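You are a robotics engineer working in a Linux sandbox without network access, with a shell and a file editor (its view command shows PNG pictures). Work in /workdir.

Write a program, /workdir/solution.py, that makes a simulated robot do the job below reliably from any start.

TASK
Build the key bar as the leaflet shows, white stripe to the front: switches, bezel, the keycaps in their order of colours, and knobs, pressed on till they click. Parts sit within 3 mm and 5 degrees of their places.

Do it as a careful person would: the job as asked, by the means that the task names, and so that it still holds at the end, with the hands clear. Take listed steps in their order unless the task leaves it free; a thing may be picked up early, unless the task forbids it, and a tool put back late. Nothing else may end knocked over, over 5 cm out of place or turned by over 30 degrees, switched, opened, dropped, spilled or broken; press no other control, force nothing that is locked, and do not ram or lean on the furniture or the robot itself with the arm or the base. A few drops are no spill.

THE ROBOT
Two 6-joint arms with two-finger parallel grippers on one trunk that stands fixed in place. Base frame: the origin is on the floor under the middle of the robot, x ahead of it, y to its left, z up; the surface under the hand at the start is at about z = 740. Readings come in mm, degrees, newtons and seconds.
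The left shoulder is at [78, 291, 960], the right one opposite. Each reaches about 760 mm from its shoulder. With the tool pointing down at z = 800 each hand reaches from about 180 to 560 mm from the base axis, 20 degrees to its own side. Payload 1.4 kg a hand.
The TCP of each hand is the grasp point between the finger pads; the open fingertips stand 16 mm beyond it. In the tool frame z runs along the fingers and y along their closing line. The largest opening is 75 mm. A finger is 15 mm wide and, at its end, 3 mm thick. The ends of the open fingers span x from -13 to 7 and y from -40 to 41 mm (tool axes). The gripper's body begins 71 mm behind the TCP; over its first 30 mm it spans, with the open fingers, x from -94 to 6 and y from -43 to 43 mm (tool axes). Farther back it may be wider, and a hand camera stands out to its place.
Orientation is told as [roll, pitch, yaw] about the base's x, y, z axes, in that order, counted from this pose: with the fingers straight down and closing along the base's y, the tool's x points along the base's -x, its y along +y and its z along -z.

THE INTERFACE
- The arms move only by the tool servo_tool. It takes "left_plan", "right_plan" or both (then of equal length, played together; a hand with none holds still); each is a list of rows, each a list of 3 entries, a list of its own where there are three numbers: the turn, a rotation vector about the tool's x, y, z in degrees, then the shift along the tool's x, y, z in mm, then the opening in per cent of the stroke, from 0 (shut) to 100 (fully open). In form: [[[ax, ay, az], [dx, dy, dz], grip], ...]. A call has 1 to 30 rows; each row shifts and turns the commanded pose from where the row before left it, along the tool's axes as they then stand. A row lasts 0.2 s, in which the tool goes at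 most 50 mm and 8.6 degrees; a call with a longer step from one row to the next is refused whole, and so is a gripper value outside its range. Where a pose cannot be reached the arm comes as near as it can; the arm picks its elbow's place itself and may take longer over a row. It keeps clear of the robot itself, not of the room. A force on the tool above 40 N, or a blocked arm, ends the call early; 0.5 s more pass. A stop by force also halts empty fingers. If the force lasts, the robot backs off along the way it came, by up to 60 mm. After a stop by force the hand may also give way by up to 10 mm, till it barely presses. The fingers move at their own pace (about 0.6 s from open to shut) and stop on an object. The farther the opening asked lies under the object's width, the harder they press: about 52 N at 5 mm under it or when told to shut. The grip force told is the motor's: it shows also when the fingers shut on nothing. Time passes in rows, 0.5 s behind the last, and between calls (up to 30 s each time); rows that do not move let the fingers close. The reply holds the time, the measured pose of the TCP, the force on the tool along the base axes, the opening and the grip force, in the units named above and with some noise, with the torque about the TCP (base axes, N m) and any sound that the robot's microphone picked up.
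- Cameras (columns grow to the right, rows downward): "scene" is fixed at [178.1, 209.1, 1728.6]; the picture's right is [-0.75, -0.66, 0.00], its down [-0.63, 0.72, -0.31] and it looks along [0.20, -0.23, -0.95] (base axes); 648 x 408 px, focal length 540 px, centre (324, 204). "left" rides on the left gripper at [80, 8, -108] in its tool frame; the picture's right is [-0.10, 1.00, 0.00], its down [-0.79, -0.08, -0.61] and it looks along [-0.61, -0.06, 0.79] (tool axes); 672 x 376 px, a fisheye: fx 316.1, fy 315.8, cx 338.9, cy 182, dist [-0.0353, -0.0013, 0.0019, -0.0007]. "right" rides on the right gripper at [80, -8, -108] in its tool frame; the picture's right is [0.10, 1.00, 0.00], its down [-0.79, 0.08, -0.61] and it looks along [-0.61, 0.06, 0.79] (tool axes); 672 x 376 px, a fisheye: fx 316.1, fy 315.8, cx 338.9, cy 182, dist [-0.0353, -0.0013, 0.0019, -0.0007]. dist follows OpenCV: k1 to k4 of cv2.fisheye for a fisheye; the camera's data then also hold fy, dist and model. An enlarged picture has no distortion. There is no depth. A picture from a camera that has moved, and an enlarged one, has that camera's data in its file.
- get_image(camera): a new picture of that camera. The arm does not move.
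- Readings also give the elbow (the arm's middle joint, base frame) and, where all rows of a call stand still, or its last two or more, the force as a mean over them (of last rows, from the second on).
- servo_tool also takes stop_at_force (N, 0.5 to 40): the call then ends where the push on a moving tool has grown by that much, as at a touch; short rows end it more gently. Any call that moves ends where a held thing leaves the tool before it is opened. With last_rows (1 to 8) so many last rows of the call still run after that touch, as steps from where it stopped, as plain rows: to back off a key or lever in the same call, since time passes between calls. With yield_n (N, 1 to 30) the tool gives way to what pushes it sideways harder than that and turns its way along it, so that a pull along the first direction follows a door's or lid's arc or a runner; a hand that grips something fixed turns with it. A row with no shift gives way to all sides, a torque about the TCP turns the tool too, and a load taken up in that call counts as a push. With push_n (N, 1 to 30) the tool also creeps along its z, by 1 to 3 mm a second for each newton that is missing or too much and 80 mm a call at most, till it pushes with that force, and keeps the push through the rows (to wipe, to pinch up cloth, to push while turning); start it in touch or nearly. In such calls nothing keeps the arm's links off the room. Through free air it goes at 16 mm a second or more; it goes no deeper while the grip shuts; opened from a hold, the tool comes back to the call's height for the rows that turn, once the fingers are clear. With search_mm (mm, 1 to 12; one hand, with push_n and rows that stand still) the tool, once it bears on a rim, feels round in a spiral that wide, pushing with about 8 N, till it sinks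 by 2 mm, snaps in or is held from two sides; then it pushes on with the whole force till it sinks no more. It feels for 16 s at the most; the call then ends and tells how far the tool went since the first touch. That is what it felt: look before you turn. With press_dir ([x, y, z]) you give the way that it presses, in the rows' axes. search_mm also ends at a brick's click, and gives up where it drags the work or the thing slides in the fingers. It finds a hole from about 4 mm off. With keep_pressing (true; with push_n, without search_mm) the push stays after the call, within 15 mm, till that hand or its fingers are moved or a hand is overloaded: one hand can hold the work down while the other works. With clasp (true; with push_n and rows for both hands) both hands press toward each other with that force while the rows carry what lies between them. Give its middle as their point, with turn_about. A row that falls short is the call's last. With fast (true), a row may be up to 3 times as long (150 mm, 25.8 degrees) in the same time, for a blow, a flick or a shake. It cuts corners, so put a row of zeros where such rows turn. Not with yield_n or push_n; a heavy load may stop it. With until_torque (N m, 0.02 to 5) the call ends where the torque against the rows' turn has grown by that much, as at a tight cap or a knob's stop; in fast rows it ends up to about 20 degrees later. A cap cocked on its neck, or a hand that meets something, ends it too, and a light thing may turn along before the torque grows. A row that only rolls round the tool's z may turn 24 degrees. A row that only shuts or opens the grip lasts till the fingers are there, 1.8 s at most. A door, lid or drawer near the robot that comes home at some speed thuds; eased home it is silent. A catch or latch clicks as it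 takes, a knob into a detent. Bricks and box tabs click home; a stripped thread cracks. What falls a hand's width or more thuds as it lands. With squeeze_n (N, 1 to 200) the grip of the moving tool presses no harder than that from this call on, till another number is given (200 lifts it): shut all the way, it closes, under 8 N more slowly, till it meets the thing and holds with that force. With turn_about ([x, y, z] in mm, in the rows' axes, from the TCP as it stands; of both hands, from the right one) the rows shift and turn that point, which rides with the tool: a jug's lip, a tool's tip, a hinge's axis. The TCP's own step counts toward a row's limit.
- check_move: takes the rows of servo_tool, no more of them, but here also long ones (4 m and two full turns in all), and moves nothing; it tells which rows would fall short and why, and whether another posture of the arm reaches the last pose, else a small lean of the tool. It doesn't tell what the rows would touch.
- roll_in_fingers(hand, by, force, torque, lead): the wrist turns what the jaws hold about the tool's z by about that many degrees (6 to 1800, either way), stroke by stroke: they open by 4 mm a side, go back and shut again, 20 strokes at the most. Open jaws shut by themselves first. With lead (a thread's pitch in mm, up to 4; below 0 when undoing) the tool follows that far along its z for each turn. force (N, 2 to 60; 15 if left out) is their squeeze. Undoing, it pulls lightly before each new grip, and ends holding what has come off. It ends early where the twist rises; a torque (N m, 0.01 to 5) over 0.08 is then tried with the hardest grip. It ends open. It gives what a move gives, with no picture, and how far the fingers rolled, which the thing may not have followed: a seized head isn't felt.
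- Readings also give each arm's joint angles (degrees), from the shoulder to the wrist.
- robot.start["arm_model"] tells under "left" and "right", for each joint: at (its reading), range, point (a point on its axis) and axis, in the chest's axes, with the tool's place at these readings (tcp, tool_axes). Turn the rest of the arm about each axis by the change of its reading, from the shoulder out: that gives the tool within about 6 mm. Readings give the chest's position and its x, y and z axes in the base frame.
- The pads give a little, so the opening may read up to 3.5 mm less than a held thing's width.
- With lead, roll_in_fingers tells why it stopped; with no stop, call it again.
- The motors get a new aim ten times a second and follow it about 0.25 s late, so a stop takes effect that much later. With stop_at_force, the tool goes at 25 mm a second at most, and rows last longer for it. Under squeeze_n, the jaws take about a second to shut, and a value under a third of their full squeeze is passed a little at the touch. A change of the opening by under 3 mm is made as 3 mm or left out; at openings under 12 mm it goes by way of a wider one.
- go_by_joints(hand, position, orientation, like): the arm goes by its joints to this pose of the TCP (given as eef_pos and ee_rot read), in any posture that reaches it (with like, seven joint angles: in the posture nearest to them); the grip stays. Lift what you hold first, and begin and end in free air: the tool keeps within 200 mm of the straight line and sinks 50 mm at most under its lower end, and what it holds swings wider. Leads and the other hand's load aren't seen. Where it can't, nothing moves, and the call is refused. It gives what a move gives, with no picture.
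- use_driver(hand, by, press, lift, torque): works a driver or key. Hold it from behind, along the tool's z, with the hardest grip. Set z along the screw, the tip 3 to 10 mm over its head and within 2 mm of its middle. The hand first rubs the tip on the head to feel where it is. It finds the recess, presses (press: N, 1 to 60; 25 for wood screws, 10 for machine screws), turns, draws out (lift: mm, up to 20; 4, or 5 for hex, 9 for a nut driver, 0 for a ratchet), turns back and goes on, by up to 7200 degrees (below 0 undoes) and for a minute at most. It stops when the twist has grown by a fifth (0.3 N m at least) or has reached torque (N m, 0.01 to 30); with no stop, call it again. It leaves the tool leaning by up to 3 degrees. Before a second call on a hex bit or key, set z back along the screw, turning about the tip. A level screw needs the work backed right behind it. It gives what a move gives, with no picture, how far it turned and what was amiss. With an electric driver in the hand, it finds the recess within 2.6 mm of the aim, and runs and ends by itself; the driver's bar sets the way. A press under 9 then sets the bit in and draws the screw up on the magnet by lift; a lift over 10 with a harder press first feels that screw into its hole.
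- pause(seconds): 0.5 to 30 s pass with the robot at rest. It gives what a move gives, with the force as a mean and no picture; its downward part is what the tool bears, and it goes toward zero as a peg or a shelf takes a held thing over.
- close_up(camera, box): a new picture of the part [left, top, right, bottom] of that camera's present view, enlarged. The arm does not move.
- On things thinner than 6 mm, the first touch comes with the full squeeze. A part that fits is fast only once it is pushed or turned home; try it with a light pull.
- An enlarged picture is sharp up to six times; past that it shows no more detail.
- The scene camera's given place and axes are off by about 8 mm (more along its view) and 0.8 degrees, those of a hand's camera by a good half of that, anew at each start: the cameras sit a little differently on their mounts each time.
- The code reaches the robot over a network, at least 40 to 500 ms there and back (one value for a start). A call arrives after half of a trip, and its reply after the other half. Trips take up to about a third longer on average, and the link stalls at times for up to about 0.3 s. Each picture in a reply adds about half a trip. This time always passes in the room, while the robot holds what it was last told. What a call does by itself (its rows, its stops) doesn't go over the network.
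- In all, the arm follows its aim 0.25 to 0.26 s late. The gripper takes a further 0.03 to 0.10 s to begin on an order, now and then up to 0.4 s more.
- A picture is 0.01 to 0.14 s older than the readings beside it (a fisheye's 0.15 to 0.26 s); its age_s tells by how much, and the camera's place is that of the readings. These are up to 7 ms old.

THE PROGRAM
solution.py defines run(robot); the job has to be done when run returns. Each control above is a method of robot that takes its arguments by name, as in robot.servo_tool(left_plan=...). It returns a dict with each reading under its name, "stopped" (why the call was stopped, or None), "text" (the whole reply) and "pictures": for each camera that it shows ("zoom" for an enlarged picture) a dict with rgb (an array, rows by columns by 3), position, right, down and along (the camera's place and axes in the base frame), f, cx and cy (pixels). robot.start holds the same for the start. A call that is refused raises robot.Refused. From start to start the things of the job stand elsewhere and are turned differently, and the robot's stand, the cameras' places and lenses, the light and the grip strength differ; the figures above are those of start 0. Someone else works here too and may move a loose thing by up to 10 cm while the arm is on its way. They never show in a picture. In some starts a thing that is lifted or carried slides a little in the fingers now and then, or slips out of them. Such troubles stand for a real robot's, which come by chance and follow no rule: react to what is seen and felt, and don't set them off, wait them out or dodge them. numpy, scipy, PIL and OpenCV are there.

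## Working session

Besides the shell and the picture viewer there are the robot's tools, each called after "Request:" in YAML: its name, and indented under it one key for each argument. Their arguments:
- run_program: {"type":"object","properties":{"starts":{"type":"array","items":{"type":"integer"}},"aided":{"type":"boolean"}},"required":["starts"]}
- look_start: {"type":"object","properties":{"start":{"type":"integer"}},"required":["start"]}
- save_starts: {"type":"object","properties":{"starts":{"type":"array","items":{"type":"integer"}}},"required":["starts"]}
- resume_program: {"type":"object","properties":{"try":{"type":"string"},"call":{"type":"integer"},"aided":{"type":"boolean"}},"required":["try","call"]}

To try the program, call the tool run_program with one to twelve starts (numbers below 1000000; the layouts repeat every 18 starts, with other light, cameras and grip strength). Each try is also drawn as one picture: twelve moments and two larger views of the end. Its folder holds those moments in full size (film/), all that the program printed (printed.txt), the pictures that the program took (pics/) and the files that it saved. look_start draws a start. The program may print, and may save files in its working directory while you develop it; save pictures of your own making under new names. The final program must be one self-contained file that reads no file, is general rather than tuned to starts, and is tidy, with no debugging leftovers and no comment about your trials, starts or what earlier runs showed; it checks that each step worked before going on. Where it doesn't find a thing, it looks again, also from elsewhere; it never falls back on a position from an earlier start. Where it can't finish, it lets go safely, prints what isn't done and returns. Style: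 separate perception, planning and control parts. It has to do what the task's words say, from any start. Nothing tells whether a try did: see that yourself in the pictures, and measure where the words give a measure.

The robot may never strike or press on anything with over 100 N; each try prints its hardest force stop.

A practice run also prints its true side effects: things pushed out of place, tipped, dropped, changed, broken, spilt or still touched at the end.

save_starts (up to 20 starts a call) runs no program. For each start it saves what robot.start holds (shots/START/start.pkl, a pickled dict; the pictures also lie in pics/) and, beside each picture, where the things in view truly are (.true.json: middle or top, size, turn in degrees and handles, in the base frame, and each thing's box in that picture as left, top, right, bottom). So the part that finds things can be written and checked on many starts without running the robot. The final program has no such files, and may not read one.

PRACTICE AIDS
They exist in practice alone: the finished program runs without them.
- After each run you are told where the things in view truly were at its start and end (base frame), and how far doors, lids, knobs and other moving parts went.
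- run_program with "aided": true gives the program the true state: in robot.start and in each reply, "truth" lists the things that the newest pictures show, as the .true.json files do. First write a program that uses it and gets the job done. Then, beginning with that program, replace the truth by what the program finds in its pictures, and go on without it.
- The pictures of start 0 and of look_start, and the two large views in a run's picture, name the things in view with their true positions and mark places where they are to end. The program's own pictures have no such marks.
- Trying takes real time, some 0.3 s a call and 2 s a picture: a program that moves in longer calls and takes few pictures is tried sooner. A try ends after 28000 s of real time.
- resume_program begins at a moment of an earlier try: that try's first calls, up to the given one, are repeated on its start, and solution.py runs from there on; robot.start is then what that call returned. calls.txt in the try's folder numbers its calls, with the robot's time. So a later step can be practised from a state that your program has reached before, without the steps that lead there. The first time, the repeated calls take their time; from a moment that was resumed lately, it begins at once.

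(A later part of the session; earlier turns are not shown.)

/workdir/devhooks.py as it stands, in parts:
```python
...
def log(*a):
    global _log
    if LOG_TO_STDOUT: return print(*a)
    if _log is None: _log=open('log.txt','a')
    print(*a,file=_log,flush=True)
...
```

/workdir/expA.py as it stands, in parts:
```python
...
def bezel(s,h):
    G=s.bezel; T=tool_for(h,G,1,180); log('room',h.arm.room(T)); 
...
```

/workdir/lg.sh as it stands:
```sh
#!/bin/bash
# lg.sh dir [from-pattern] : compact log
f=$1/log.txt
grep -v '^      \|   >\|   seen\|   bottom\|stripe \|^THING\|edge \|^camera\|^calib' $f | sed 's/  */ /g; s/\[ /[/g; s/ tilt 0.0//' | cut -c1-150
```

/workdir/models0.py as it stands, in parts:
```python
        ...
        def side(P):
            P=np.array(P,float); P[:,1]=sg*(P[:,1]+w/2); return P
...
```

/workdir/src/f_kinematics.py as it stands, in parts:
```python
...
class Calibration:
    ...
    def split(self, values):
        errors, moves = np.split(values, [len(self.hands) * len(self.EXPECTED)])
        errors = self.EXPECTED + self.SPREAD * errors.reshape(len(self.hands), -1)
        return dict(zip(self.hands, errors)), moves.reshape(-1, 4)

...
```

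```bash
cd /workdir && cat > t35.py <<'EOF'
import re,glob,sys,numpy as np
import matplotlib; matplotlib.use('Agg'); import matplotlib.pyplot as plt
EOF
python3 t35.py 2>&1 | tail -1; cat > t35.py <<'EOF'
import re,glob,sys,numpy as np
np.set_printoptions(precision=1,suppress=True,linewidth=200)
for d in sorted(glob.glob('runs/03[678]_*')):
    seat=None; rows=[]; side=''
    def flush():
        if seat is not None and 7<=seat<=12 and rows: print(d[5:],seat,side,' '.join(rows)[:260])
    for l in open(d+'/log.txt'):
        if l.startswith('SEAT'): flush(); seat=int(l.split()[1]); rows=[]
        elif l.startswith('TAKE'): side=re.search(r'(left|right) x \S+ tilt (\S+)',l); side=side.group(1)[0]+side.group(2)
        elif 'SIGHT' in l:
            v=np.array(re.search(r'SIGHT \[(.*?)\]',l).group(1).split(),float)
            if v[2]<15: rows.append(f'({v[0]:.1f},{v[1]:.1f},{v[2]:.1f})')
        elif 'heard: snap' in l: rows.append('SNAP')
    flush()
EOF
python3 t35.py
```

```text
ModuleNotFoundError: No module named 'matplotlib'
036_start11 7 r0 (-0.7,0.6,-1.1) (-0.5,0.7,-0.9)
036_start2 7 r0 (-0.3,0.2,0.6) SNAP (-0.3,0.0,-0.4)
036_start2 8 r0 (-0.6,-0.1,1.1) SNAP (-0.3,-0.1,-0.3)
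036_start2 9 r0 (-3.6,0.9,11.8) (-0.2,-1.8,3.4) (-0.0,0.3,1.4) SNAP (0.2,0.5,0.3)
036_start2 10 r0 (-0.6,0.1,0.7) SNAP (-0.5,-0.0,-0.6)
036_start2 11 r0 (-0.0,0.4,1.7) SNAP (-0.2,0.0,-0.3)
036_start2 12 r0 (0.1,0.3,2.2) SNAP (1.0,0.2,0.7)
036_start6 7 r20 (0.8,0.7,3.3) (-1.1,-0.7,10.5) (0.6,-0.5,3.4) (-1.4,-0.4,11.2) (2.3,1.0,0.8) (0.6,0.8,0.5) (0.5,0.5,-0.7)
036_start8 7 r0 (-0.3,0.2,0.6) SNAP (-0.5,0.0,-0.6)
036_start8 8 r0 (-0.1,1.7,4.4) (-0.4,0.1,0.1) SNAP (-0.5,0.1,-0.8)
036_start8 9 r0 (-0.2,0.0,0.9) SNAP (-0.0,0.1,-0.1)
036_start8 10 r0 (-0.7,0.1,0.6) SNAP (-0.4,-0.0,-0.7)
036_start8 11 r0 (0.8,0.2,0.9) SNAP (0.7,-0.0,-0.9)
036_start8 12 r0 (2.3,1.6,2.4) (0.6,0.3,0.3) SNAP (0.6,-0.1,-0.8)
037_start12 7 r0 (0.2,0.8,2.0) (1.8,1.1,0.0)
037_start13 7 r10 (-1.0,-0.1,1.7) SNAP (-0.9,-0.2,-1.1)
037_start13 8 r0 (0.4,-0.8,2.2) SNAP (-0.1,-2.6,0.5)
037_start13 9 r0 (-0.8,-3.5,5.3) (0.7,2.1,2.2) (1.0,2.1,2.3)
037_start14 7 r0 (0.2,-0.0,3.2) (0.1,0.3,1.6) SNAP (-0.1,-0.1,-0.2)
037_start14 8 r10 (-0.4,-0.2,2.4) SNAP (-0.2,0.3,-0.2)
037_start14 9 r0 (-0.1,0.1,1.4) SNAP (0.1,0.1,0.3)
037_start14 10 r0 (-0.2,-0.2,1.2) SNAP (-0.4,-0.0,-0.5)
037_start14 11 r-10 (2.0,-2.1,3.5) (-0.0,-0.1,1.3) SNAP (0.0,0.0,0.2)
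037_start14 12 r0 (0.4,-3.7,4.1) (0.3,0.1,1.4) SNAP (0.0,-0.1,0.1)
037_start16 7 r10 (-0.6,-0.2,0.7) SNAP (-0.5,-0.0,-0.6)
037_start16 8 l0 (0.6,-0.0,0.6) SNAP (-0.1,0.1,0.0)
037_start16 9 l0 (0.4,-0.1,0.5) SNAP (0.7,0.0,-0.8)
037_start16 10 l0 (0.6,-0.2,1.1) SNAP (0.4,0.1,-0.5)
037_start16 11 r0 (-0.1,1.0,4.4) (-0.2,-0.1,0.8) SNAP (-0.4,-0.1,-0.5)
037_start16 12 r0 (-3.3,2.7,12.3) (-0.1,0.2,1.2) SNAP (-0.1,0.0,-0.1)
037_start17 7 l0 (0.7,0.0,0.4) SNAP (0.5,0.2,-0.6)
037_start17 8 r0 (-0.7,0.8,2.6) SNAP (-0.3,-0.0,-0.4)
037_start17 9 r0 (-1.1,0.1,3.4) (-0.1,0.0,1.3) SNAP (0.1,0.0,0.2)
037_start17 10 r0 (-0.4,0.0,0.2) SNAP (-0.5,-0.1,-0.9)
037_start17 11 l0 (0.6,-0.2,0.6) SNAP (0.4,-0.0,-0.4)
037_start17 12 r0 (-0.0,0.1,1.4) SNAP (0.6,-0.0,0.2)
037_start21 7 l0 (0.4,-0.1,1.6) SNAP (0.1,0.1,-0.2)
037_start21 8 r0 (0.5,1.8,3.1) (-0.1,-2.0,3.9) (0.2,0.1,1.5) SNAP (0.2,0.1,0.3)
037_start21 9 r10 (-0.9,-0.1,0.5) SNAP (-1.2,-0.1,-1.1)
037_start21 10 r0 (-1.0,0.1,1.1) SNAP (-0.5,0.2,-0.8)
037_start21 11 r0 (-0.2,0.4,1.0) SNAP (-0.1,0.2,-0.1)
037_start21 12 r0 (0.2,0.1,1.5) SNAP (0.6,-0.3,0.4)
037_start23 7 l0 (0.4,0.1,0.5) SNAP (0.3,0.1,-0.5)
037_start23 8 r20 (-1.4,-1.0,2.8) SNAP (0.3,0.3,0.3)
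037_start23 9 l0 (0.7,0.0,0.1) SNAP (0.4,-0.2,-0.6)
037_start23 10 r0 (-0.6,-0.3,0.5) SNAP (-0.5,-0.1,-0.8)
037_start23 11 r0 (-0.4,-0.2,2.5) SNAP (-0.1,0.0,-0.1)
037_start23 12 r0 (-0.1,-1.5,5.1) (-0.2,-1.1,2.2) SNAP (3.2,1.2,2.0)
037_start24 7 r20 (-1.0,-0.2,0.6) SNAP (-0.1,-0.0,-1.2)
037_start24 8 r0 (-0.1,0.0,1.2) SNAP (-0.2,0.0,-0.1)
037_start24 9 r0 (-0.9,-3.1,3.8) (0.0,0.3,1.2) SNAP (-0.1,0.5,-0.1)
037_start24 10 r0 (1.6,-1.8,3.2) (0.5,1.8,5.7) (-0.8,-0.2,0.3) SNAP (-0.6,-0.1,-0.8)
037_start24 11 r0 (-0.5,0.1,0.7) SNAP (-0.3,-0.1,-0.3)
037_start24 12 r10 (-0.6,-0.2,0.5) SNAP (0.1,-0.1,-0.8)
037_start28 7 l10 (2.1,0.5,2.8) SNAP (0.5,0.3,-0.6)
037_start28 8 l0 (0.3,-0.1,0.7) SNAP (0.5,0.1,-0.7)
037_start28 9 l0 (0.7,2.2,2.7) (0.5,0.0,0.2) SNAP (0.5,-0.0,-0.7)
037_start28 10 l0 (-0.2,1.2,2.5) SNAP (1.0,-0.1,-1.2)
037_start28 11 l0 (-0.0,-0.0,1.3) SNAP (0.4,0.1,-0.7)
037_start28 12 l0 (-0.7,2.1,3.1) (-0.3,0.1,1.4) SNAP (-0.0,0.1,0.2)
038_start13 7 r10 (0.1,2.2,2.1) (-0.7,-0.1,0.5) SNAP
038_start13 8 r0 (-1.4,0.2,1.3) SNAP
038_start13 9 r0 (-1.2,-2.7,3.3) (0.2,-0.0,1.4) SNAP
038_start13 10 r0 (-0.8,-0.3,1.0) SNAP
038_start13 11 r0 (-0.1,0.0,1.3) SNAP
038_start13 12 r0 (-0.1,-0.0,1.5) SNAP
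038_start15 7 l0 (0.4,-0.1,0.2) SNAP
038_start15 8 r0 (0.1,0.3,1.2) SNAP
038_start15 9 l0 (0.4,0.0,0.4) SNAP
038_start15 10 r0 (-0.6,-0.2,0.5) SNAP
038_start15 11 r0 (-0.5,-0.0,0.8) SNAP
038_start15 12 r0 (-0.1,0.2,1.3) SNAP
038_start36 7 r0 (0.4,2.0,2.5) (-0.6,-0.1,0.9) (1.4,-0.8,2.6) (2.1,-1.0,3.4) (2.1,1.6,3.8) (-0.1,1.7,3.3) (-0.0,1.6,3.5) (0.2,-0.1,3.7) (0.4,-0.1,3.9) (-2.2,-2.4,4.4) (-0.5,0.2,3.7) (0.9,-0.5,3.7) (1.1,-0.5,4.1) (0.1,-0.3,2.3) (0.2,-0.3,2.4) (0.6,-2.4,3.5) (-4.7,-0.3,4.0) (-3.
038_start36 7 l0 (2.5,0.1,2.5) (2.2,0.8,3.4) (1.1,0.3,4.6) (1.0,-0.1,4.2) (1.0,-0.0,4.0) (0.2,-0.3,4.4) (-1.2,-1.9,5.0) (-1.3,1.4,4.3) (-0.1,1.7,3.3) (-0.1,1.6,3.4) (-2.0,0.1,4.8) (-2.1,-0.2,4.3) (-4.1,-3.4,4.6) (1.4,0.7,1.7) (-0.2,1.0,4.2) (1.2,-0.3,3.4) (1.6,-1.0,2.7) (1.7,-
038_start7 7 l0 (-0.1,0.3,0.5) SNAP
038_start7 8 l0 (-0.3,0.2,0.6) SNAP
038_start7 9 l0 (-0.5,0.1,0.6) SNAP
038_start7 10 l0 (0.5,0.1,0.3) SNAP
038_start7 11 l0 (-0.6,3.4,2.8) (0.1,0.0,0.4) SNAP
038_start7 12 l0 (-0.5,0.1,1.9) SNAP
038_start9 7 r0 (-0.1,-2.8,2.3) (-0.5,-0.2,0.2) SNAP
038_start9 8 r0 (-0.7,-0.4,1.2) SNAP
038_start9 9 r0 (0.1,-0.1,1.7) SNAP
038_start9 10 r0 (0.2,-1.5,3.2) (1.1,-1.6,2.7) SNAP
038_start9 11 r0 (-0.7,-1.0,3.7) (0.1,0.3,1.0) SNAP
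038_start9 12 r0 (0.1,0.1,1.4) SNAP
```

```bash
cd /workdir
./lg.sh runs/038_start9 | sed -n '/SEAT 13/,$p' | grep -v "aim\|rivals" | head -120 | cut -c1-120
```

```text
SEAT 13 knob 1341.3
PLAN 0.9 last [401.05 -9.95 766.96] yaw 165.0 tilt 1.1
TAKE knob [575.87 -301.76 740. ] yaw -25.7 right x 0 tilt 0 joints [-4.21 70.93 46.41 63.74 90.24 96.54]
 located knob [2.45 -0.16 -0.48 -0.08 -0.22 -0. ] 0.93 140
 located knob [-0.71 1.11 0.36 0.28 0.22 0. ] 0.87 134
 pick miss [-0.37 -2.04 -0.32 0.36 -0.04 0.16]
 hoist short 4.5
 held [0.12 0.1 0.24 0.14 -0.82 -0.01] 0.8 82 
 located case [-2.38 0.83 1.53 0.26 -0.85 0.13] 0.86 393
 held [0.13 0.07 0.19 0.15 -0.75 -0. ] 0.77 79 
 bar 0.88 199 SIGHT [1.11 -1.22 37.03 -2.14 -0.64 -0.1 ] F -0.7
 held [0.1 0.08 0.23 0.17 -0.69 0.06] 0.74 76 
 bar 0.97 228 SIGHT [-1.5 -0.43 8.64 0.02 0.38 0.51] F 2.5
 held [0.04 0.14 0.36 0.17 -0.52 0.03] 0.65 66 
 bar 0.98 188 SIGHT [-0.42 -0.26 0.65 0.61 0.62 0.55] F -0.5
 inspect knob [-0.09 0.17 -0.16 0.73 -0.11 0.37] 0.77 116 bar 0.97
SEAT 14 knob 1381.0
PLAN 1.5 last [399.1 -168.8 769.16] yaw 150.4 tilt 0.2
TAKE knob [579.04 -236.85 740. ] yaw 179.8 right x 0 tilt 0 joints [12.11 70.88 46.56 63.69 89.93 -107.71]
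 located knob [-2.35 -1.33 -1.24 -0.21 0.17 0. ] 0.87 132
 located knob [-0.38 1.13 0.99 0.01 -0.29 0. ] 0.81 127
 pick miss [1.32 -1.14 -0.65 0.18 -0.2 -0.11]
 hoist short 5.2
 held [0.24 -0.22 0.51 0.26 -0.35 -0.09] 0.79 86 
 located case [2.85 0. -0.73 -0.07 0.39 -0.22] 0.81 519
 held [0.18 -0.18 0.63 0.22 -0.33 -0.1 ] 0.72 78 
 bar 0.76 281 SIGHT [-2.17 -5.94 40.48 0.39 0.59 0.3 ] F -0.1
 held [0.2 -0.15 0.71 0.2 -0.43 -0.06] 0.7 75 
 bar 0.74 253 SIGHT [-0.86 -0.16 9.45 -0.59 0.41 0.04] F 5.0
 held [0.18 -0.34 0.7 0.11 -0.11 0.03] 0.59 63 
 bar 0.79 203 SIGHT [-0.21 0.11 2.42 -0.71 0.6 0.47] F -0.5
 held [-0.75 1.03 3.76 1.08 0.72 -0.31] 0.65 66 SLID
 bar 0.71 155 SIGHT [1.67 0.33 2.6 -0.62 -0.3 0.55] F -0.3
 held [0.04 -0.12 0.01 -0.57 -0.13 -0.03] 0.65 66 
 bar 0.75 187 SIGHT [1.56 0.38 3.65 0.07 0.54 0.48] F 1.6
 held [-0.06 0. 0.14 -0.36 0. -0.22] 0.66 67 
 bar 0.71 156 SIGHT [1.61 0.42 2.57 -0.19 0.44 0.77] F 1.2
 held [0.07 -0.11 0.03 -0.43 -0.16 0.02] 0.62 63 
 bar 0.72 182 SIGHT [1.37 0.35 4.32 0.06 0.23 0.17] F 0.9
 held [-0.01 -0.06 0.12 -0.39 -0.04 -0.2 ] 0.67 68 
 bar 0.71 170 SIGHT [1.46 0.44 2.62 0.47 0.65 0.09] F 2.6
 held [0.09 -0.13 0.02 -0.43 -0.18 -0.05] 0.62 63 
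 bar 0.74 186 SIGHT [1.47 0.29 3.95 -0.05 0.26 0.38] F 1.6
 held [-0.01 -0.03 0.14 -0.29 -0.06 -0.29] 0.66 67 
 bar 0.71 158 SIGHT [1.52 0.33 2.52 0.06 0.27 0.61] F 0.4
 held [0.38 -0.57 -0.47 -0.6 -0.21 -0.17] 0.68 69 
 bar 0.82 190 SIGHT [-2.52 -0.82 11.2 0.11 0.25 0.4 ] F 8.0
 farther 0.75
 held [0.24 -0.34 -0.16 -0.43 -0.21 -0.05] 0.58 59 
 bar 0.8 203 SIGHT [0.4 0.45 9.18 0.1 -0.19 0.33] F 3.9
 held [0.03 -0.08 0.14 -0.14 -0.03 -0.14] 0.63 64 
 bar 0.69 167 SIGHT [0.99 0.3 2.29 0.07 0.06 0.47] F -0.9
 held [-0.04 -0.02 0.21 -0.05 0.06 -0.1 ] 0.66 67 
 bar 0.74 162 SIGHT [1.07 0.36 1.95 -0.29 0.32 0.96] F 2.1
 held [0.13 -0.19 0.06 -0.2 -0.17 -0.31] 0.59 60 
 bar 0.75 193 SIGHT [0.82 0.26 3.97 0.06 0.33 -0.21] F 1.0
 held [0.04 -0.08 0.18 -0.08 -0.06 -0.02] 0.64 65 
 bar 0.73 176 SIGHT [1.05 0.34 2.16 0.23 0.5 0.22] F -1.0
 held [0.12 -0.17 0.11 -0.19 -0.15 -0.17] 0.61 62 
 bar 0.68 164 SIGHT [0.78 0.63 2.95 -0.19 0.38 0.4 ] F -0.4
 held [0. -0.02 0.25 0.03 -0.04 -0.08] 0.65 66 
 bar 0.71 158 SIGHT [0.95 0.39 2.01 -0.71 0.43 0.98] F 1.7
 held [0.33 -0.51 -0.19 -0.48 -0.22 -0.15] 0.54 55 
 bar 0.73 162 SIGHT [0.99 -1.56 10.7 -0.43 0.85 -0.32] F 6.0
 farther 1.08
 held [0.21 -0.25 0.11 -0.15 -0.26 -0.35] 0.6 61 
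 bar 0.8 224 SIGHT [0.38 0.47 4.46 0.65 -0.22 -0.17] F 0.4
 held [0.12 -0.19 0.18 -0.11 -0.14 -0.17] 0.65 66 
 bar 0.76 180 SIGHT [0.6 0.29 1.76 1.05 0.17 0.4 ] F 0.8
 held [0.23 -0.26 0.07 -0.13 -0.27 -0.45] 0.58 59 
 bar 0.81 209 SIGHT [0.64 0.6 5. 0.18 -0.54 0.33] F 1.2
 held [0.05 -0.09 0.29 -0.02 -0.03 -0.18] 0.66 68 
 bar 0.78 184 SIGHT [0.78 0.13 1.64 0.56 -0.31 0.85] F 0.9
 held [0.32 -0.41 -0.08 -0.29 -0.3 -0.03] 0.56 57 
 bar 0.83 215 SIGHT [-0.01 0.27 8.8 0.34 -0.35 0.74] F 4.5
 held [0.15 -0.2 0.17 -0.09 -0.13 -0.16] 0.59 61 
 bar 0.8 201 SIGHT [0.6 0.13 2.97 0.66 -0.12 0.69] F -0.3
 held [0.07 -0.1 0.28 -0. -0.07 -0.16] 0.64 65 
 bar 0.77 177 SIGHT [0.72 0.15 1.74 0.77 -0.17 1.03] F 0.4
 held [0.28 -0.37 0.01 -0.28 -0.27 -0.1 ] 0.6 61 
 bar 0.82 207 SIGHT [0.4 -0.06 6.37 0.25 -0.11 0.41] F 0.9
 held [0.07 -0.09 0.29 0.04 -0.06 -0.16] 0.65 66 
 bar 0.77 182 SIGHT [0.64 0.04 1.71 0.63 0.09 0.52] F -0.3
 held [0.33 -0.42 -0.06 -0.31 -0.29 -0.02] 0.58 59 
 bar 0.84 214 SIGHT [-0.02 0.17 8.79 0.24 -0.07 0.37] F 3.3
 held [0.15 -0.21 0.17 -0.09 -0.11 -0.12] 0.6 62 
 bar 0.79 196 SIGHT [0.66 0.02 2.5 0.45 0.15 0.7 ] F -1.0
 held [0.11 -0.16 0.24 -0.04 -0.07 -0.1 ] 0.62 64 
 bar 0.78 177 SIGHT [0.64 0.01 1.7 0.6 0.24 1.08] F 0.4
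 held [0.31 -0.49 -0.13 -0.31 -0.09 -0.14] 0.58 59 
 bar 0.93 203 SIGHT [-0.78 -1.66 10.34 -0.06 0.13 0.24] F 5.6
 farther 1.11
 held [0.42 -0.57 -0.17 -0.23 -0.18 -0.13] 0.67 68 
 bar 0.84 250 SIGHT [-1.96 0.2 10.23 0.03 0.1 0.34] F 7.9
 farther 1.06
 held [0.33 -0.48 0.03 -0.26 -0.16 -0.08] 0.58 59 
 bar 0.83 214 SIGHT [-0.04 0.13 8.76 0.28 -0.2 0.39] F 5.0
 held [0.21 -0.28 0.25 -0.01 -0.09 -0.09] 0.59 60 
 bar 0.78 192 SIGHT [0.49 -0.11 2.34 0.27 0.04 0.66] F -1.2
 held [0.16 -0.22 0.31 0.05 -0.03 -0.1 ] 0.58 60 
 bar 0.77 179 SIGHT [0.49 -0.11 1.73 0.52 0.09 0.78] F -0.2
 held [0.41 -0.61 -0.15 -0.24 -0.07 -0.08] 0.67 68 
 bar 0.93 206 SIGHT [-1.82 -1.51 10.18 0.06 0.04 0.37] F 6.7
 farther 0.96
SETBACK the knob did not go on
work spot [400.24 -95.34 760. ] yaw -91.2 3.0 stay 3.0
SEAT 14 knob 1801.8
 located case [-1.3 6.23 0.78 -0.24 0.12 0.46] 0.75 262
 inspect knob [-0.17 0.91 -0.43 -0.74 -0.27 -0.27] 0.08 10 bar 0.75
PLAN 12.0 stage [396.57 -260.57 754.67] yaw 135.0 tilt 105.0
TAKE knob [384.82 -180.91 787.06] yaw -153.2 tilt 153.5 right x 0 tilt 0 joints [21.59 41.14 97.47 42.48 89.73 -5.17]
 located knob [-3.34 0.9 -1.32 4.67 0.85 -7.79] 0.81 55
 located knob [0.32 0.58 0.48 0.16 -0.47 -0.04] 0.68 48
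 pick miss [1.49 -2.03 -1.55 0.21 0.07 0.42]
 located knob [-0.02 -0.06 -0.15 1.09 -0.5 0.4 ] 0.69 47
 pick miss [1.66 -1.72 -1.39 0.37 -0.09 -0.45]
 located knob [-0.52 1.25 -0.09 0.57 -0.53 0.14] 0.75 48
 pick miss [-0.46 -2.06 -0.97 0.23 0.29 -0.16]
 hoist short 2.1
 held [0.57 0.04 -0.12 -0.99 -1.11 -0.66] 0.89 47 
```

```bash
cd /workdir && sed -i 's/7<=seat<=12/int(sys.argv[1])<=seat<=int(sys.argv[2])/' t35.py && python3 t35.py 13 14 | cut -c1-230
```

```text
036_start2 13 r10 (-1.1,-1.0,9.5) (-0.9,-0.4,9.9) (0.1,-0.3,9.6) (0.4,-0.3,5.2) SNAP (0.3,-0.2,0.9)
036_start2 14 r-10 (-0.4,0.2,8.7) (0.0,0.0,3.3) SNAP (0.2,0.3,-0.1)
036_start8 13 r-10 (0.9,0.8,9.4) (0.4,-0.2,1.9) SNAP (0.2,0.1,0.7)
036_start8 14 r0 (-0.6,-0.2,3.6) SNAP (-0.5,0.1,-0.4)
037_start14 13 r0 (-0.6,0.2,6.0) SNAP (-0.4,0.4,-0.7)
037_start14 14 r0 (0.6,0.4,3.8) SNAP (0.5,0.4,0.4)
037_start16 13 r20 (-1.2,1.8,10.7) (0.1,0.3,9.0) (2.3,-0.9,10.5) (-1.5,1.3,9.9) (1.5,-1.5,10.8) (-3.8,1.3,10.2) (-2.0,0.1,9.4) (-0.4,-0.6,9.8) (2.7,-2.9,11.6) (-1.6,-0.0,9.7) (2.0,-1.9,11.1) (-1.3,0.6,8.8) (2.6,0.2,10.3) (0.2,2.5,
037_start16 13 l0 (0.1,-0.2,8.9) (-0.9,-0.2,9.0) (-0.5,0.0,8.8) (1.1,2.2,10.8) (-0.5,-0.5,3.3) SNAP (-0.5,-0.2,-0.2)
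037_start16 14 r0 (-2.9,-2.4,10.6) (-1.4,-4.8,10.4) (-3.5,2.1,10.4) (-0.3,1.6,9.8) (0.6,1.0,10.0) (0.8,0.4,10.0) (0.4,0.5,9.8) (0.5,0.0,2.5) SNAP (-0.1,0.3,0.7)
037_start17 13 r0 (-1.4,-0.8,9.5) (-0.4,-0.3,9.2) (0.2,0.0,6.1) SNAP (0.4,0.1,0.5)
037_start17 14 r0 (0.4,-0.4,5.3) SNAP (0.3,-0.1,-0.1)
037_start21 13 l0 (-1.7,0.8,10.5) (-1.4,0.9,10.3) (0.4,-0.0,4.7) SNAP (0.6,0.1,-0.2)
037_start21 14 r0 (0.5,-0.4,6.7) SNAP (0.6,-0.3,0.3)
037_start23 13 r-10 (-3.2,1.7,12.4) (-0.4,-2.6,11.0) (-1.8,0.1,9.2) (-0.1,0.6,8.7) (-0.2,0.4,8.3) SNAP (-0.7,0.1,-0.3)
037_start23 14 r0 (-0.8,0.1,5.5) SNAP (-0.4,0.3,-0.3)
037_start24 13 l0 (-1.1,0.4,10.1) (-0.0,-0.3,1.6) SNAP (-0.1,0.1,0.5)
037_start24 14 r0 (0.7,0.8,9.0) (-0.1,1.6,9.7) (0.4,0.0,1.4) SNAP (0.6,0.2,0.5)
037_start28 13 l0 (0.1,-0.5,8.0) SNAP (0.4,-0.1,-0.6)
037_start28 14 l0 (-0.6,2.0,10.3) (0.1,0.3,8.6) (0.1,0.1,8.5) SNAP (0.0,0.3,-0.3)
038_start13 13 l0 (1.0,-0.1,8.5) SNAP
038_start13 14 r0 (0.1,0.7,8.9) (1.9,-0.0,3.1) SNAP
038_start15 13 r0 (-0.6,1.2,9.2) SNAP
038_start15 14 r0 (-0.3,-0.2,8.6) (0.1,-0.5,2.1) SNAP
038_start7 13 l0 (-1.1,-0.2,9.1) (-0.5,-0.6,9.2) (-0.8,0.1,8.9) (-0.5,-0.4,6.3) SNAP
038_start7 14 l0 (0.0,0.9,9.1) (0.3,-0.2,8.4) SNAP
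038_start9 13 r0 (-1.5,-0.4,8.6) (-0.4,-0.3,0.7) SNAP
038_start9 14 r0 (-0.9,-0.2,9.4) (-0.2,0.1,2.4) (1.7,0.3,2.6) (1.6,0.4,3.6) (1.6,0.4,2.6) (1.4,0.3,4.3) (1.5,0.4,2.6) (1.5,0.3,4.0) (1.5,0.3,2.5) (-2.5,-0.8,11.2) (0.4,0.5,9.2) (1.0,0.3,2.3) (1.1,0.4,1.9) (0.8,0.3,4.0) (1.1,0.3,2.
038_start9 14 r0 (1.0,1.2,11.1) (1.3,2.1,10.6) (-0.1,0.9,10.3) (0.3,0.3,10.3) (-0.3,0.4,10.2) (-0.2,-1.3,10.2) (-0.3,-1.6,10.3) (-0.6,0.5,10.8) (2.8,-0.5,10.6) (2.1,0.8,10.3) (1.7,0.3,10.2) (-0.5,0.5,10.2) (-0.0,-0.8,10.2) (0.3,-2
038_start9 14 r0 (0.5,-1.7,10.8) (-0.4,-0.6,10.4) (-0.2,-1.4,10.3) (1.2,0.5,10.4) (1.2,0.1,10.3) (0.1,1.4,10.2) (0.1,1.3,10.2) (-0.4,0.1,10.2) (-0.5,-1.4,10.3) (1.1,-0.1,10.4) (-0.4,1.0,10.2) (-1.6,-0.8,10.2) (-1.9,-0.8,10.2) (-1.
038_start9 14 r0 (-0.6,0.1,10.7) (-0.5,-1.6,10.5) (1.5,0.4,10.4) (0.6,1.6,10.2) (1.6,-0.4,10.3) (-0.1,1.1,10.2) (0.4,-1.2,10.2) (0.9,0.5,10.3) (0.4,0.9,10.3) (-0.1,-0.1,10.3) (-1.9,0.1,10.2) (-0.9,-1.7,10.3) (-1.7,-0.9,10.3) (0.6,
```

```bash
cd /workdir && sed -n '/SEAT 14/,$p' runs/038_start9/log.txt | grep -v "trim\|_held\|aim" | sed 's/  */ /g' | sed -n '14,62p' | cut -c1-120;  grep -n "SETBACK the knob did" -A12 runs/038_start9/log.txt | cut -c1-150 | head -16
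```

```text
 held [ 0.24 -0.22 0.51 0.26 -0.35 -0.09] 0.79 86 
 1395.3 r n8 [ 398.7 -161.3 823.6] F [ 2. 1. -0.] w 21.1 
 rivals [0.36 0.63 0.35 0.12]
 located case [ 2.85 0. -0.73 -0.07 0.39 -0.22] 0.81 519
 > 490_locate
 held [ 0.18 -0.18 0.63 0.22 -0.33 -0.1 ] 0.72 78 
 bar 0.76 281 SIGHT [-2.17 -5.94 40.48 0.39 0.59 0.3 ] F -0.1
 > 492_sight
 1399.0 r n9 [ 404.1 -163.5 790.7] F [-0. 0. 5.] w 21.1 
 held [ 0.2 -0.15 0.71 0.2 -0.43 -0.06] 0.7 75 
 bar 0.74 253 SIGHT [-0.86 -0.16 9.45 -0.59 0.41 0.04] F 5.0
 > 494_sight
 1401.1 r n3 [ 402. -163.5 783.6] F [ 0. -1. 1.] w 20.9 
 1402.2 r n2 [ 402.7 -164.8 785.1] F [-0. -0. -0.] w 20.9 
 held [ 0.18 -0.34 0.7 0.11 -0.11 0.03] 0.59 63 
 bar 0.79 203 SIGHT [-0.21 0.11 2.42 -0.71 0.6 0.47] F -0.5
 > 496_sight
 1404.1 r n3 [ 402.8 -163.5 781.8] F [ 1. -0. 6.] w 20.9 
 1405.4 r n3 [ 403. -164.2 781.1] F [ 2. 0. 13.] w 20.9 
 1406.9 r n3 [ 402.5 -163.6 779. ] F [ 2. 0. 14.] w 20.9 
 1408.2 r n3 [ 402.2 -163.3 778.5] F [ 0. 0. 21.] w 20.6 
 1409.5 r n3 [ 400.7 -163.4 777.3] F [ 0. -1. 26.] w 20.6 
 1410.7 r n3 [ 398.3 -163.8 773.7] F [-0. -0. 28.] w 20.6 
 1411.8 r n2 [ 402.8 -165.1 781.8] F [-2. -1. -0.] w 20.6 
 held [-0.75 1.03 3.76 1.08 0.72 -0.31] 0.65 66 SLID
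 bar 0.71 155 SIGHT [ 1.67 0.33 2.6 -0.62 -0.3 0.55] F -0.3
 > 498_sight
 1415.1 r n9 [ 403.5 -164. 782.5] F [ 0. -0. 2.] w 20.6 
 held [ 0.04 -0.12 0.01 -0.57 -0.13 -0.03] 0.65 66 
 bar 0.75 187 SIGHT [1.56 0.38 3.65 0.07 0.54 0.48] F 1.6
 > 500_sight
 1417.3 r n3 [ 402.9 -163.8 780.3] F [-0. -0. 10.] w 20.6 
 1418.6 r n3 [ 402.4 -163. 779.7] F [ 1. 0. 12.] w 20.6 
 1419.9 r n3 [ 402. -162.5 779. ] F [ 0. -0. 18.] w 20.6 
 1421.2 r n3 [ 401.3 -162.7 778.1] F [ 1. -0. 23.] w 20.6 
 1422.4 r n3 [ 399.5 -164.1 776.6] F [ 1. 2. 27.] w 20.6 
 1423.7 r n3 [ 398.4 -164.1 774.1] F [ 3. 0. 29.] w 20.6 
 1424.8 r n2 [ 402.4 -164.6 781.4] F [-1. -0. 1.] w 20.6 
 held [-0.06 0. 0.14 -0.36 0. -0.22] 0.66 67 
 bar 0.71 156 SIGHT [ 1.61 0.42 2.57 -0.19 0.44 0.77] F 1.2
 > 502_sight
 1428.1 r n9 [ 402.9 -164. 782.5] F [-1. -1. 1.] w 20.6 
 held [ 0.07 -0.11 0.03 -0.43 -0.16 0.02] 0.62 63 
 bar 0.72 182 SIGHT [1.37 0.35 4.32 0.06 0.23 0.17] F 0.9
 > 504_sight
 1430.1 r n2 [ 403.7 -164.4 781.9] F [-0. -0. 0.] w 20.6 
 1431.4 r n3 [ 402.9 -163.9 780.3] F [-0. -1. 6.] w 20.6 
 1432.6 r n3 [ 402.4 -163.5 779.9] F [ 1. 1. 13.] w 20.6 
 1433.9 r n3 [ 401.7 -163.1 778.9] F [ 2. 1. 19.] w 20.6 
2088:SETBACK the knob did not go on
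2089-      1599.6 r n3 [ 397.2 -164.4  820.1] F [ 0.  0. -2.] w 20.6 
2090-      1601.1 r n3 [ 395.1 -166.4  849.1] F [-1.  0. -0.] w 20.6 
2091-      1602.7 r n3 [ 393.7 -167.5  878.2] F [-0.  0. -0.] w 20.6 
2092-      1608.7 r n27 [ 389.2 -169.   792.5] F [0. 0. 1.] w 20.6 ["stopped in row 22 (right hand): the force on the tool changed by as much as was a
2093-      1609.9 r n2 [ 388.7 -169.4  792.4] F [-0. -1. -0.] w 30.7 
2094-      1611.2 r n3 [ 389.8 -169.8  825.3] F [ 0.  0. -1.] w 30.7 
2095-      1614.7 r n14 [ 288.3 -216.7  996.8] F [ 0.  0. -1.] w 0.0 
2096-   > 565_view
2097-   seen [339.5 135.5] 740.0 switch -> white keycap 0.64 59 109
2098-   > 566_seen
2099-   seen [ 410.75 -129.25] 740.0 switch -> white keycap 0.96 79 1
2100-   > 567_seen
--
2699:SETBACK the knob did not go on
2700-      2184.9 r n3 [ 401.6 -161.7  823.6] F [-0. -0.  0.] w 20.9 
```

```bash
cd /workdir && sed -n '/SEAT 14 knob 1801/,$p' runs/038_start9/log.txt | grep -v "trim\|^      \|aim\|seen\|bottom\|_view\|rivals" | sed 's/  */ /g' | grep -v "SIGHT\|_sight\|farther" | awk 'NR<75' | cut -c1-130
```

```text
SEAT 14 knob 1801.8
 located case [-1.3 6.23 0.78 -0.24 0.12 0.46] 0.75 262
 > 622_locate
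 inspect knob [-0.17 0.91 -0.43 -0.74 -0.27 -0.27] 0.08 10 bar 0.75
 > 623_inspect
PLAN 12.0 stage [ 396.57 -260.57 754.67] yaw 135.0 tilt 105.0
TAKE knob [ 384.82 -180.91 787.06] yaw -153.2 tilt 153.5 right x 0 tilt 0 joints [21.59 41.14 97.47 42.48 89.73 -5.17]
 located knob [-3.34 0.9 -1.32 4.67 0.85 -7.79] 0.81 55
 > 624_locate
 located knob [ 0.32 0.58 0.48 0.16 -0.47 -0.04] 0.68 48
 > 625_locate
 pick miss [ 1.49 -2.03 -1.55 0.21 0.07 0.42]
 located knob [-0.02 -0.06 -0.15 1.09 -0.5 0.4 ] 0.69 47
 > 626_locate
 pick miss [ 1.66 -1.72 -1.39 0.37 -0.09 -0.45]
 located knob [-0.52 1.25 -0.09 0.57 -0.53 0.14] 0.75 48
 > 627_locate
 pick miss [-0.46 -2.06 -0.97 0.23 0.29 -0.16]
 hoist short 2.1
 held [ 0.57 0.04 -0.12 -0.99 -1.11 -0.66] 0.89 47 
 > 628_held
 held [ 0.54 0.05 0.05 -1.28 -1.01 -0.77] 0.96 51 
 > 629_held
 held [ 0.55 0.05 0.03 -1.23 -1.02 -0.84] 0.96 51 
 > 630_held
 set down [ 0.79 -1.07 2.55 0. -0.19 0.26] 11.0
 touch down [ 0.79 -1.07 2.55 0. -0.19 0.26] 11.0
 located knob [-2.7 2.29 -4.07 -9.97 -9.9 -0.46] 0.88 76
 > 631_locate
PLAN 47.8 stage [ 446. -236.05 751.16] yaw 85.0 tilt 90.8
TAKE knob [ 397.58 -262.06 751.16] yaw 129.8 tilt 90.8 right x 0 tilt 0 joints [ 1.27 41.29 105.28 34.53 90.13 46.45]
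 located knob [-5.15 1.95 0.62 3.62 3.2 0.24] 0.85 80
 > 632_locate
 located knob [-0.53 1.46 0.14 -1.23 -1.26 0.19] 0.79 82
 > 633_locate
 pick miss [ 1.25 -1.28 -0.92 -0.07 0.23 -0.13]
 hoist short 3.3
 held [-0.34 -0.06 0.45 0.06 0.2 0.01] 0.46 29 
 > 634_held
 held [-0.24 -0.11 0.54 -0.43 0.22 -0.05] 0.47 29 
 > 635_held
 held [-0.44 -0.13 0.4 -0.24 -0.08 -0.05] 0.71 44 
 > 636_held
 set down [ 2.36 0.95 0.02 -0.03 0.32 -0.13] 5.1
 touch down [ 2.36 0.95 0.02 -0.03 0.32 -0.13] 5.1
 located knob [ 0.26 -2.17 1.5 4.14 -0.01 -0.14] 0.85 82
 > 637_locate
PLAN 6.2 stage [ 445.16 -247.12 744.45] yaw 75.0 tilt 24.0
TAKE knob [ 448.65 -237.52 752.26] yaw 92.6 tilt 94.9 right x 0 tilt 30 joints [ 1.75 43.36 101.02 35.59 60.15 -87.7 ]
 located knob [-0.42 -1.02 -2.4 -8.33 -1.56 0.08] 0.56 87
 > 638_locate
 located knob [-0.15 1.31 0.57 2.85 -0.01 -0.05] 0.7 105
 > 639_locate
 pick miss [ 0.91 -1.65 -0.76 0.08 -0.08 0.61]
 hoist short 2.2
 held [-0.83 -0.2 -0.62 -0.9 0.41 0.44] 0.76 83 
 > 640_held
 held [-0.85 -0.18 -0.52 -0.83 0.32 0.4 ] 0.78 86 
 > 641_held
 held [-0.94 -0.17 -0.45 -0.82 0.5 0.37] 0.75 83 
 > 642_held
 set down [-0.48 -0.08 -0.07 -0.07 0.04 0.34] 2.4
 touch down [-0.58 -0.72 -0.17 -0.22 0.25 0.57] 2.1
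 located knob [-0.74 -4.28 1.7 -0.01 -0.02 0. ] 1.0 134
 > 643_locate
PLAN 0.0 last [ 397.93 -169.08 767.82] yaw 89.3 tilt 0.3
TAKE knob [ 444.75 -249. 740. ] yaw 75.6 tilt 0.0 right x 0 tilt 0 joints [ 14.02 46.75 94.1 40.28 89.88 -61.55]
 located knob [-1.46 1.06 -0.31 0.13 0.18 0. ] 0.52 79
 > 644_locate
SETBACK the knob is not where it was
 stripe -1.0 0.34 54.09914 32.129425
 stripe -1.0 0.34 53.465225 31.226824
 edge 0.2 335.00218171694763
THING white keycap [ 397.51 -138.72 778.45] yaw -92.5 tilt 179.7 765.1942374501903
```

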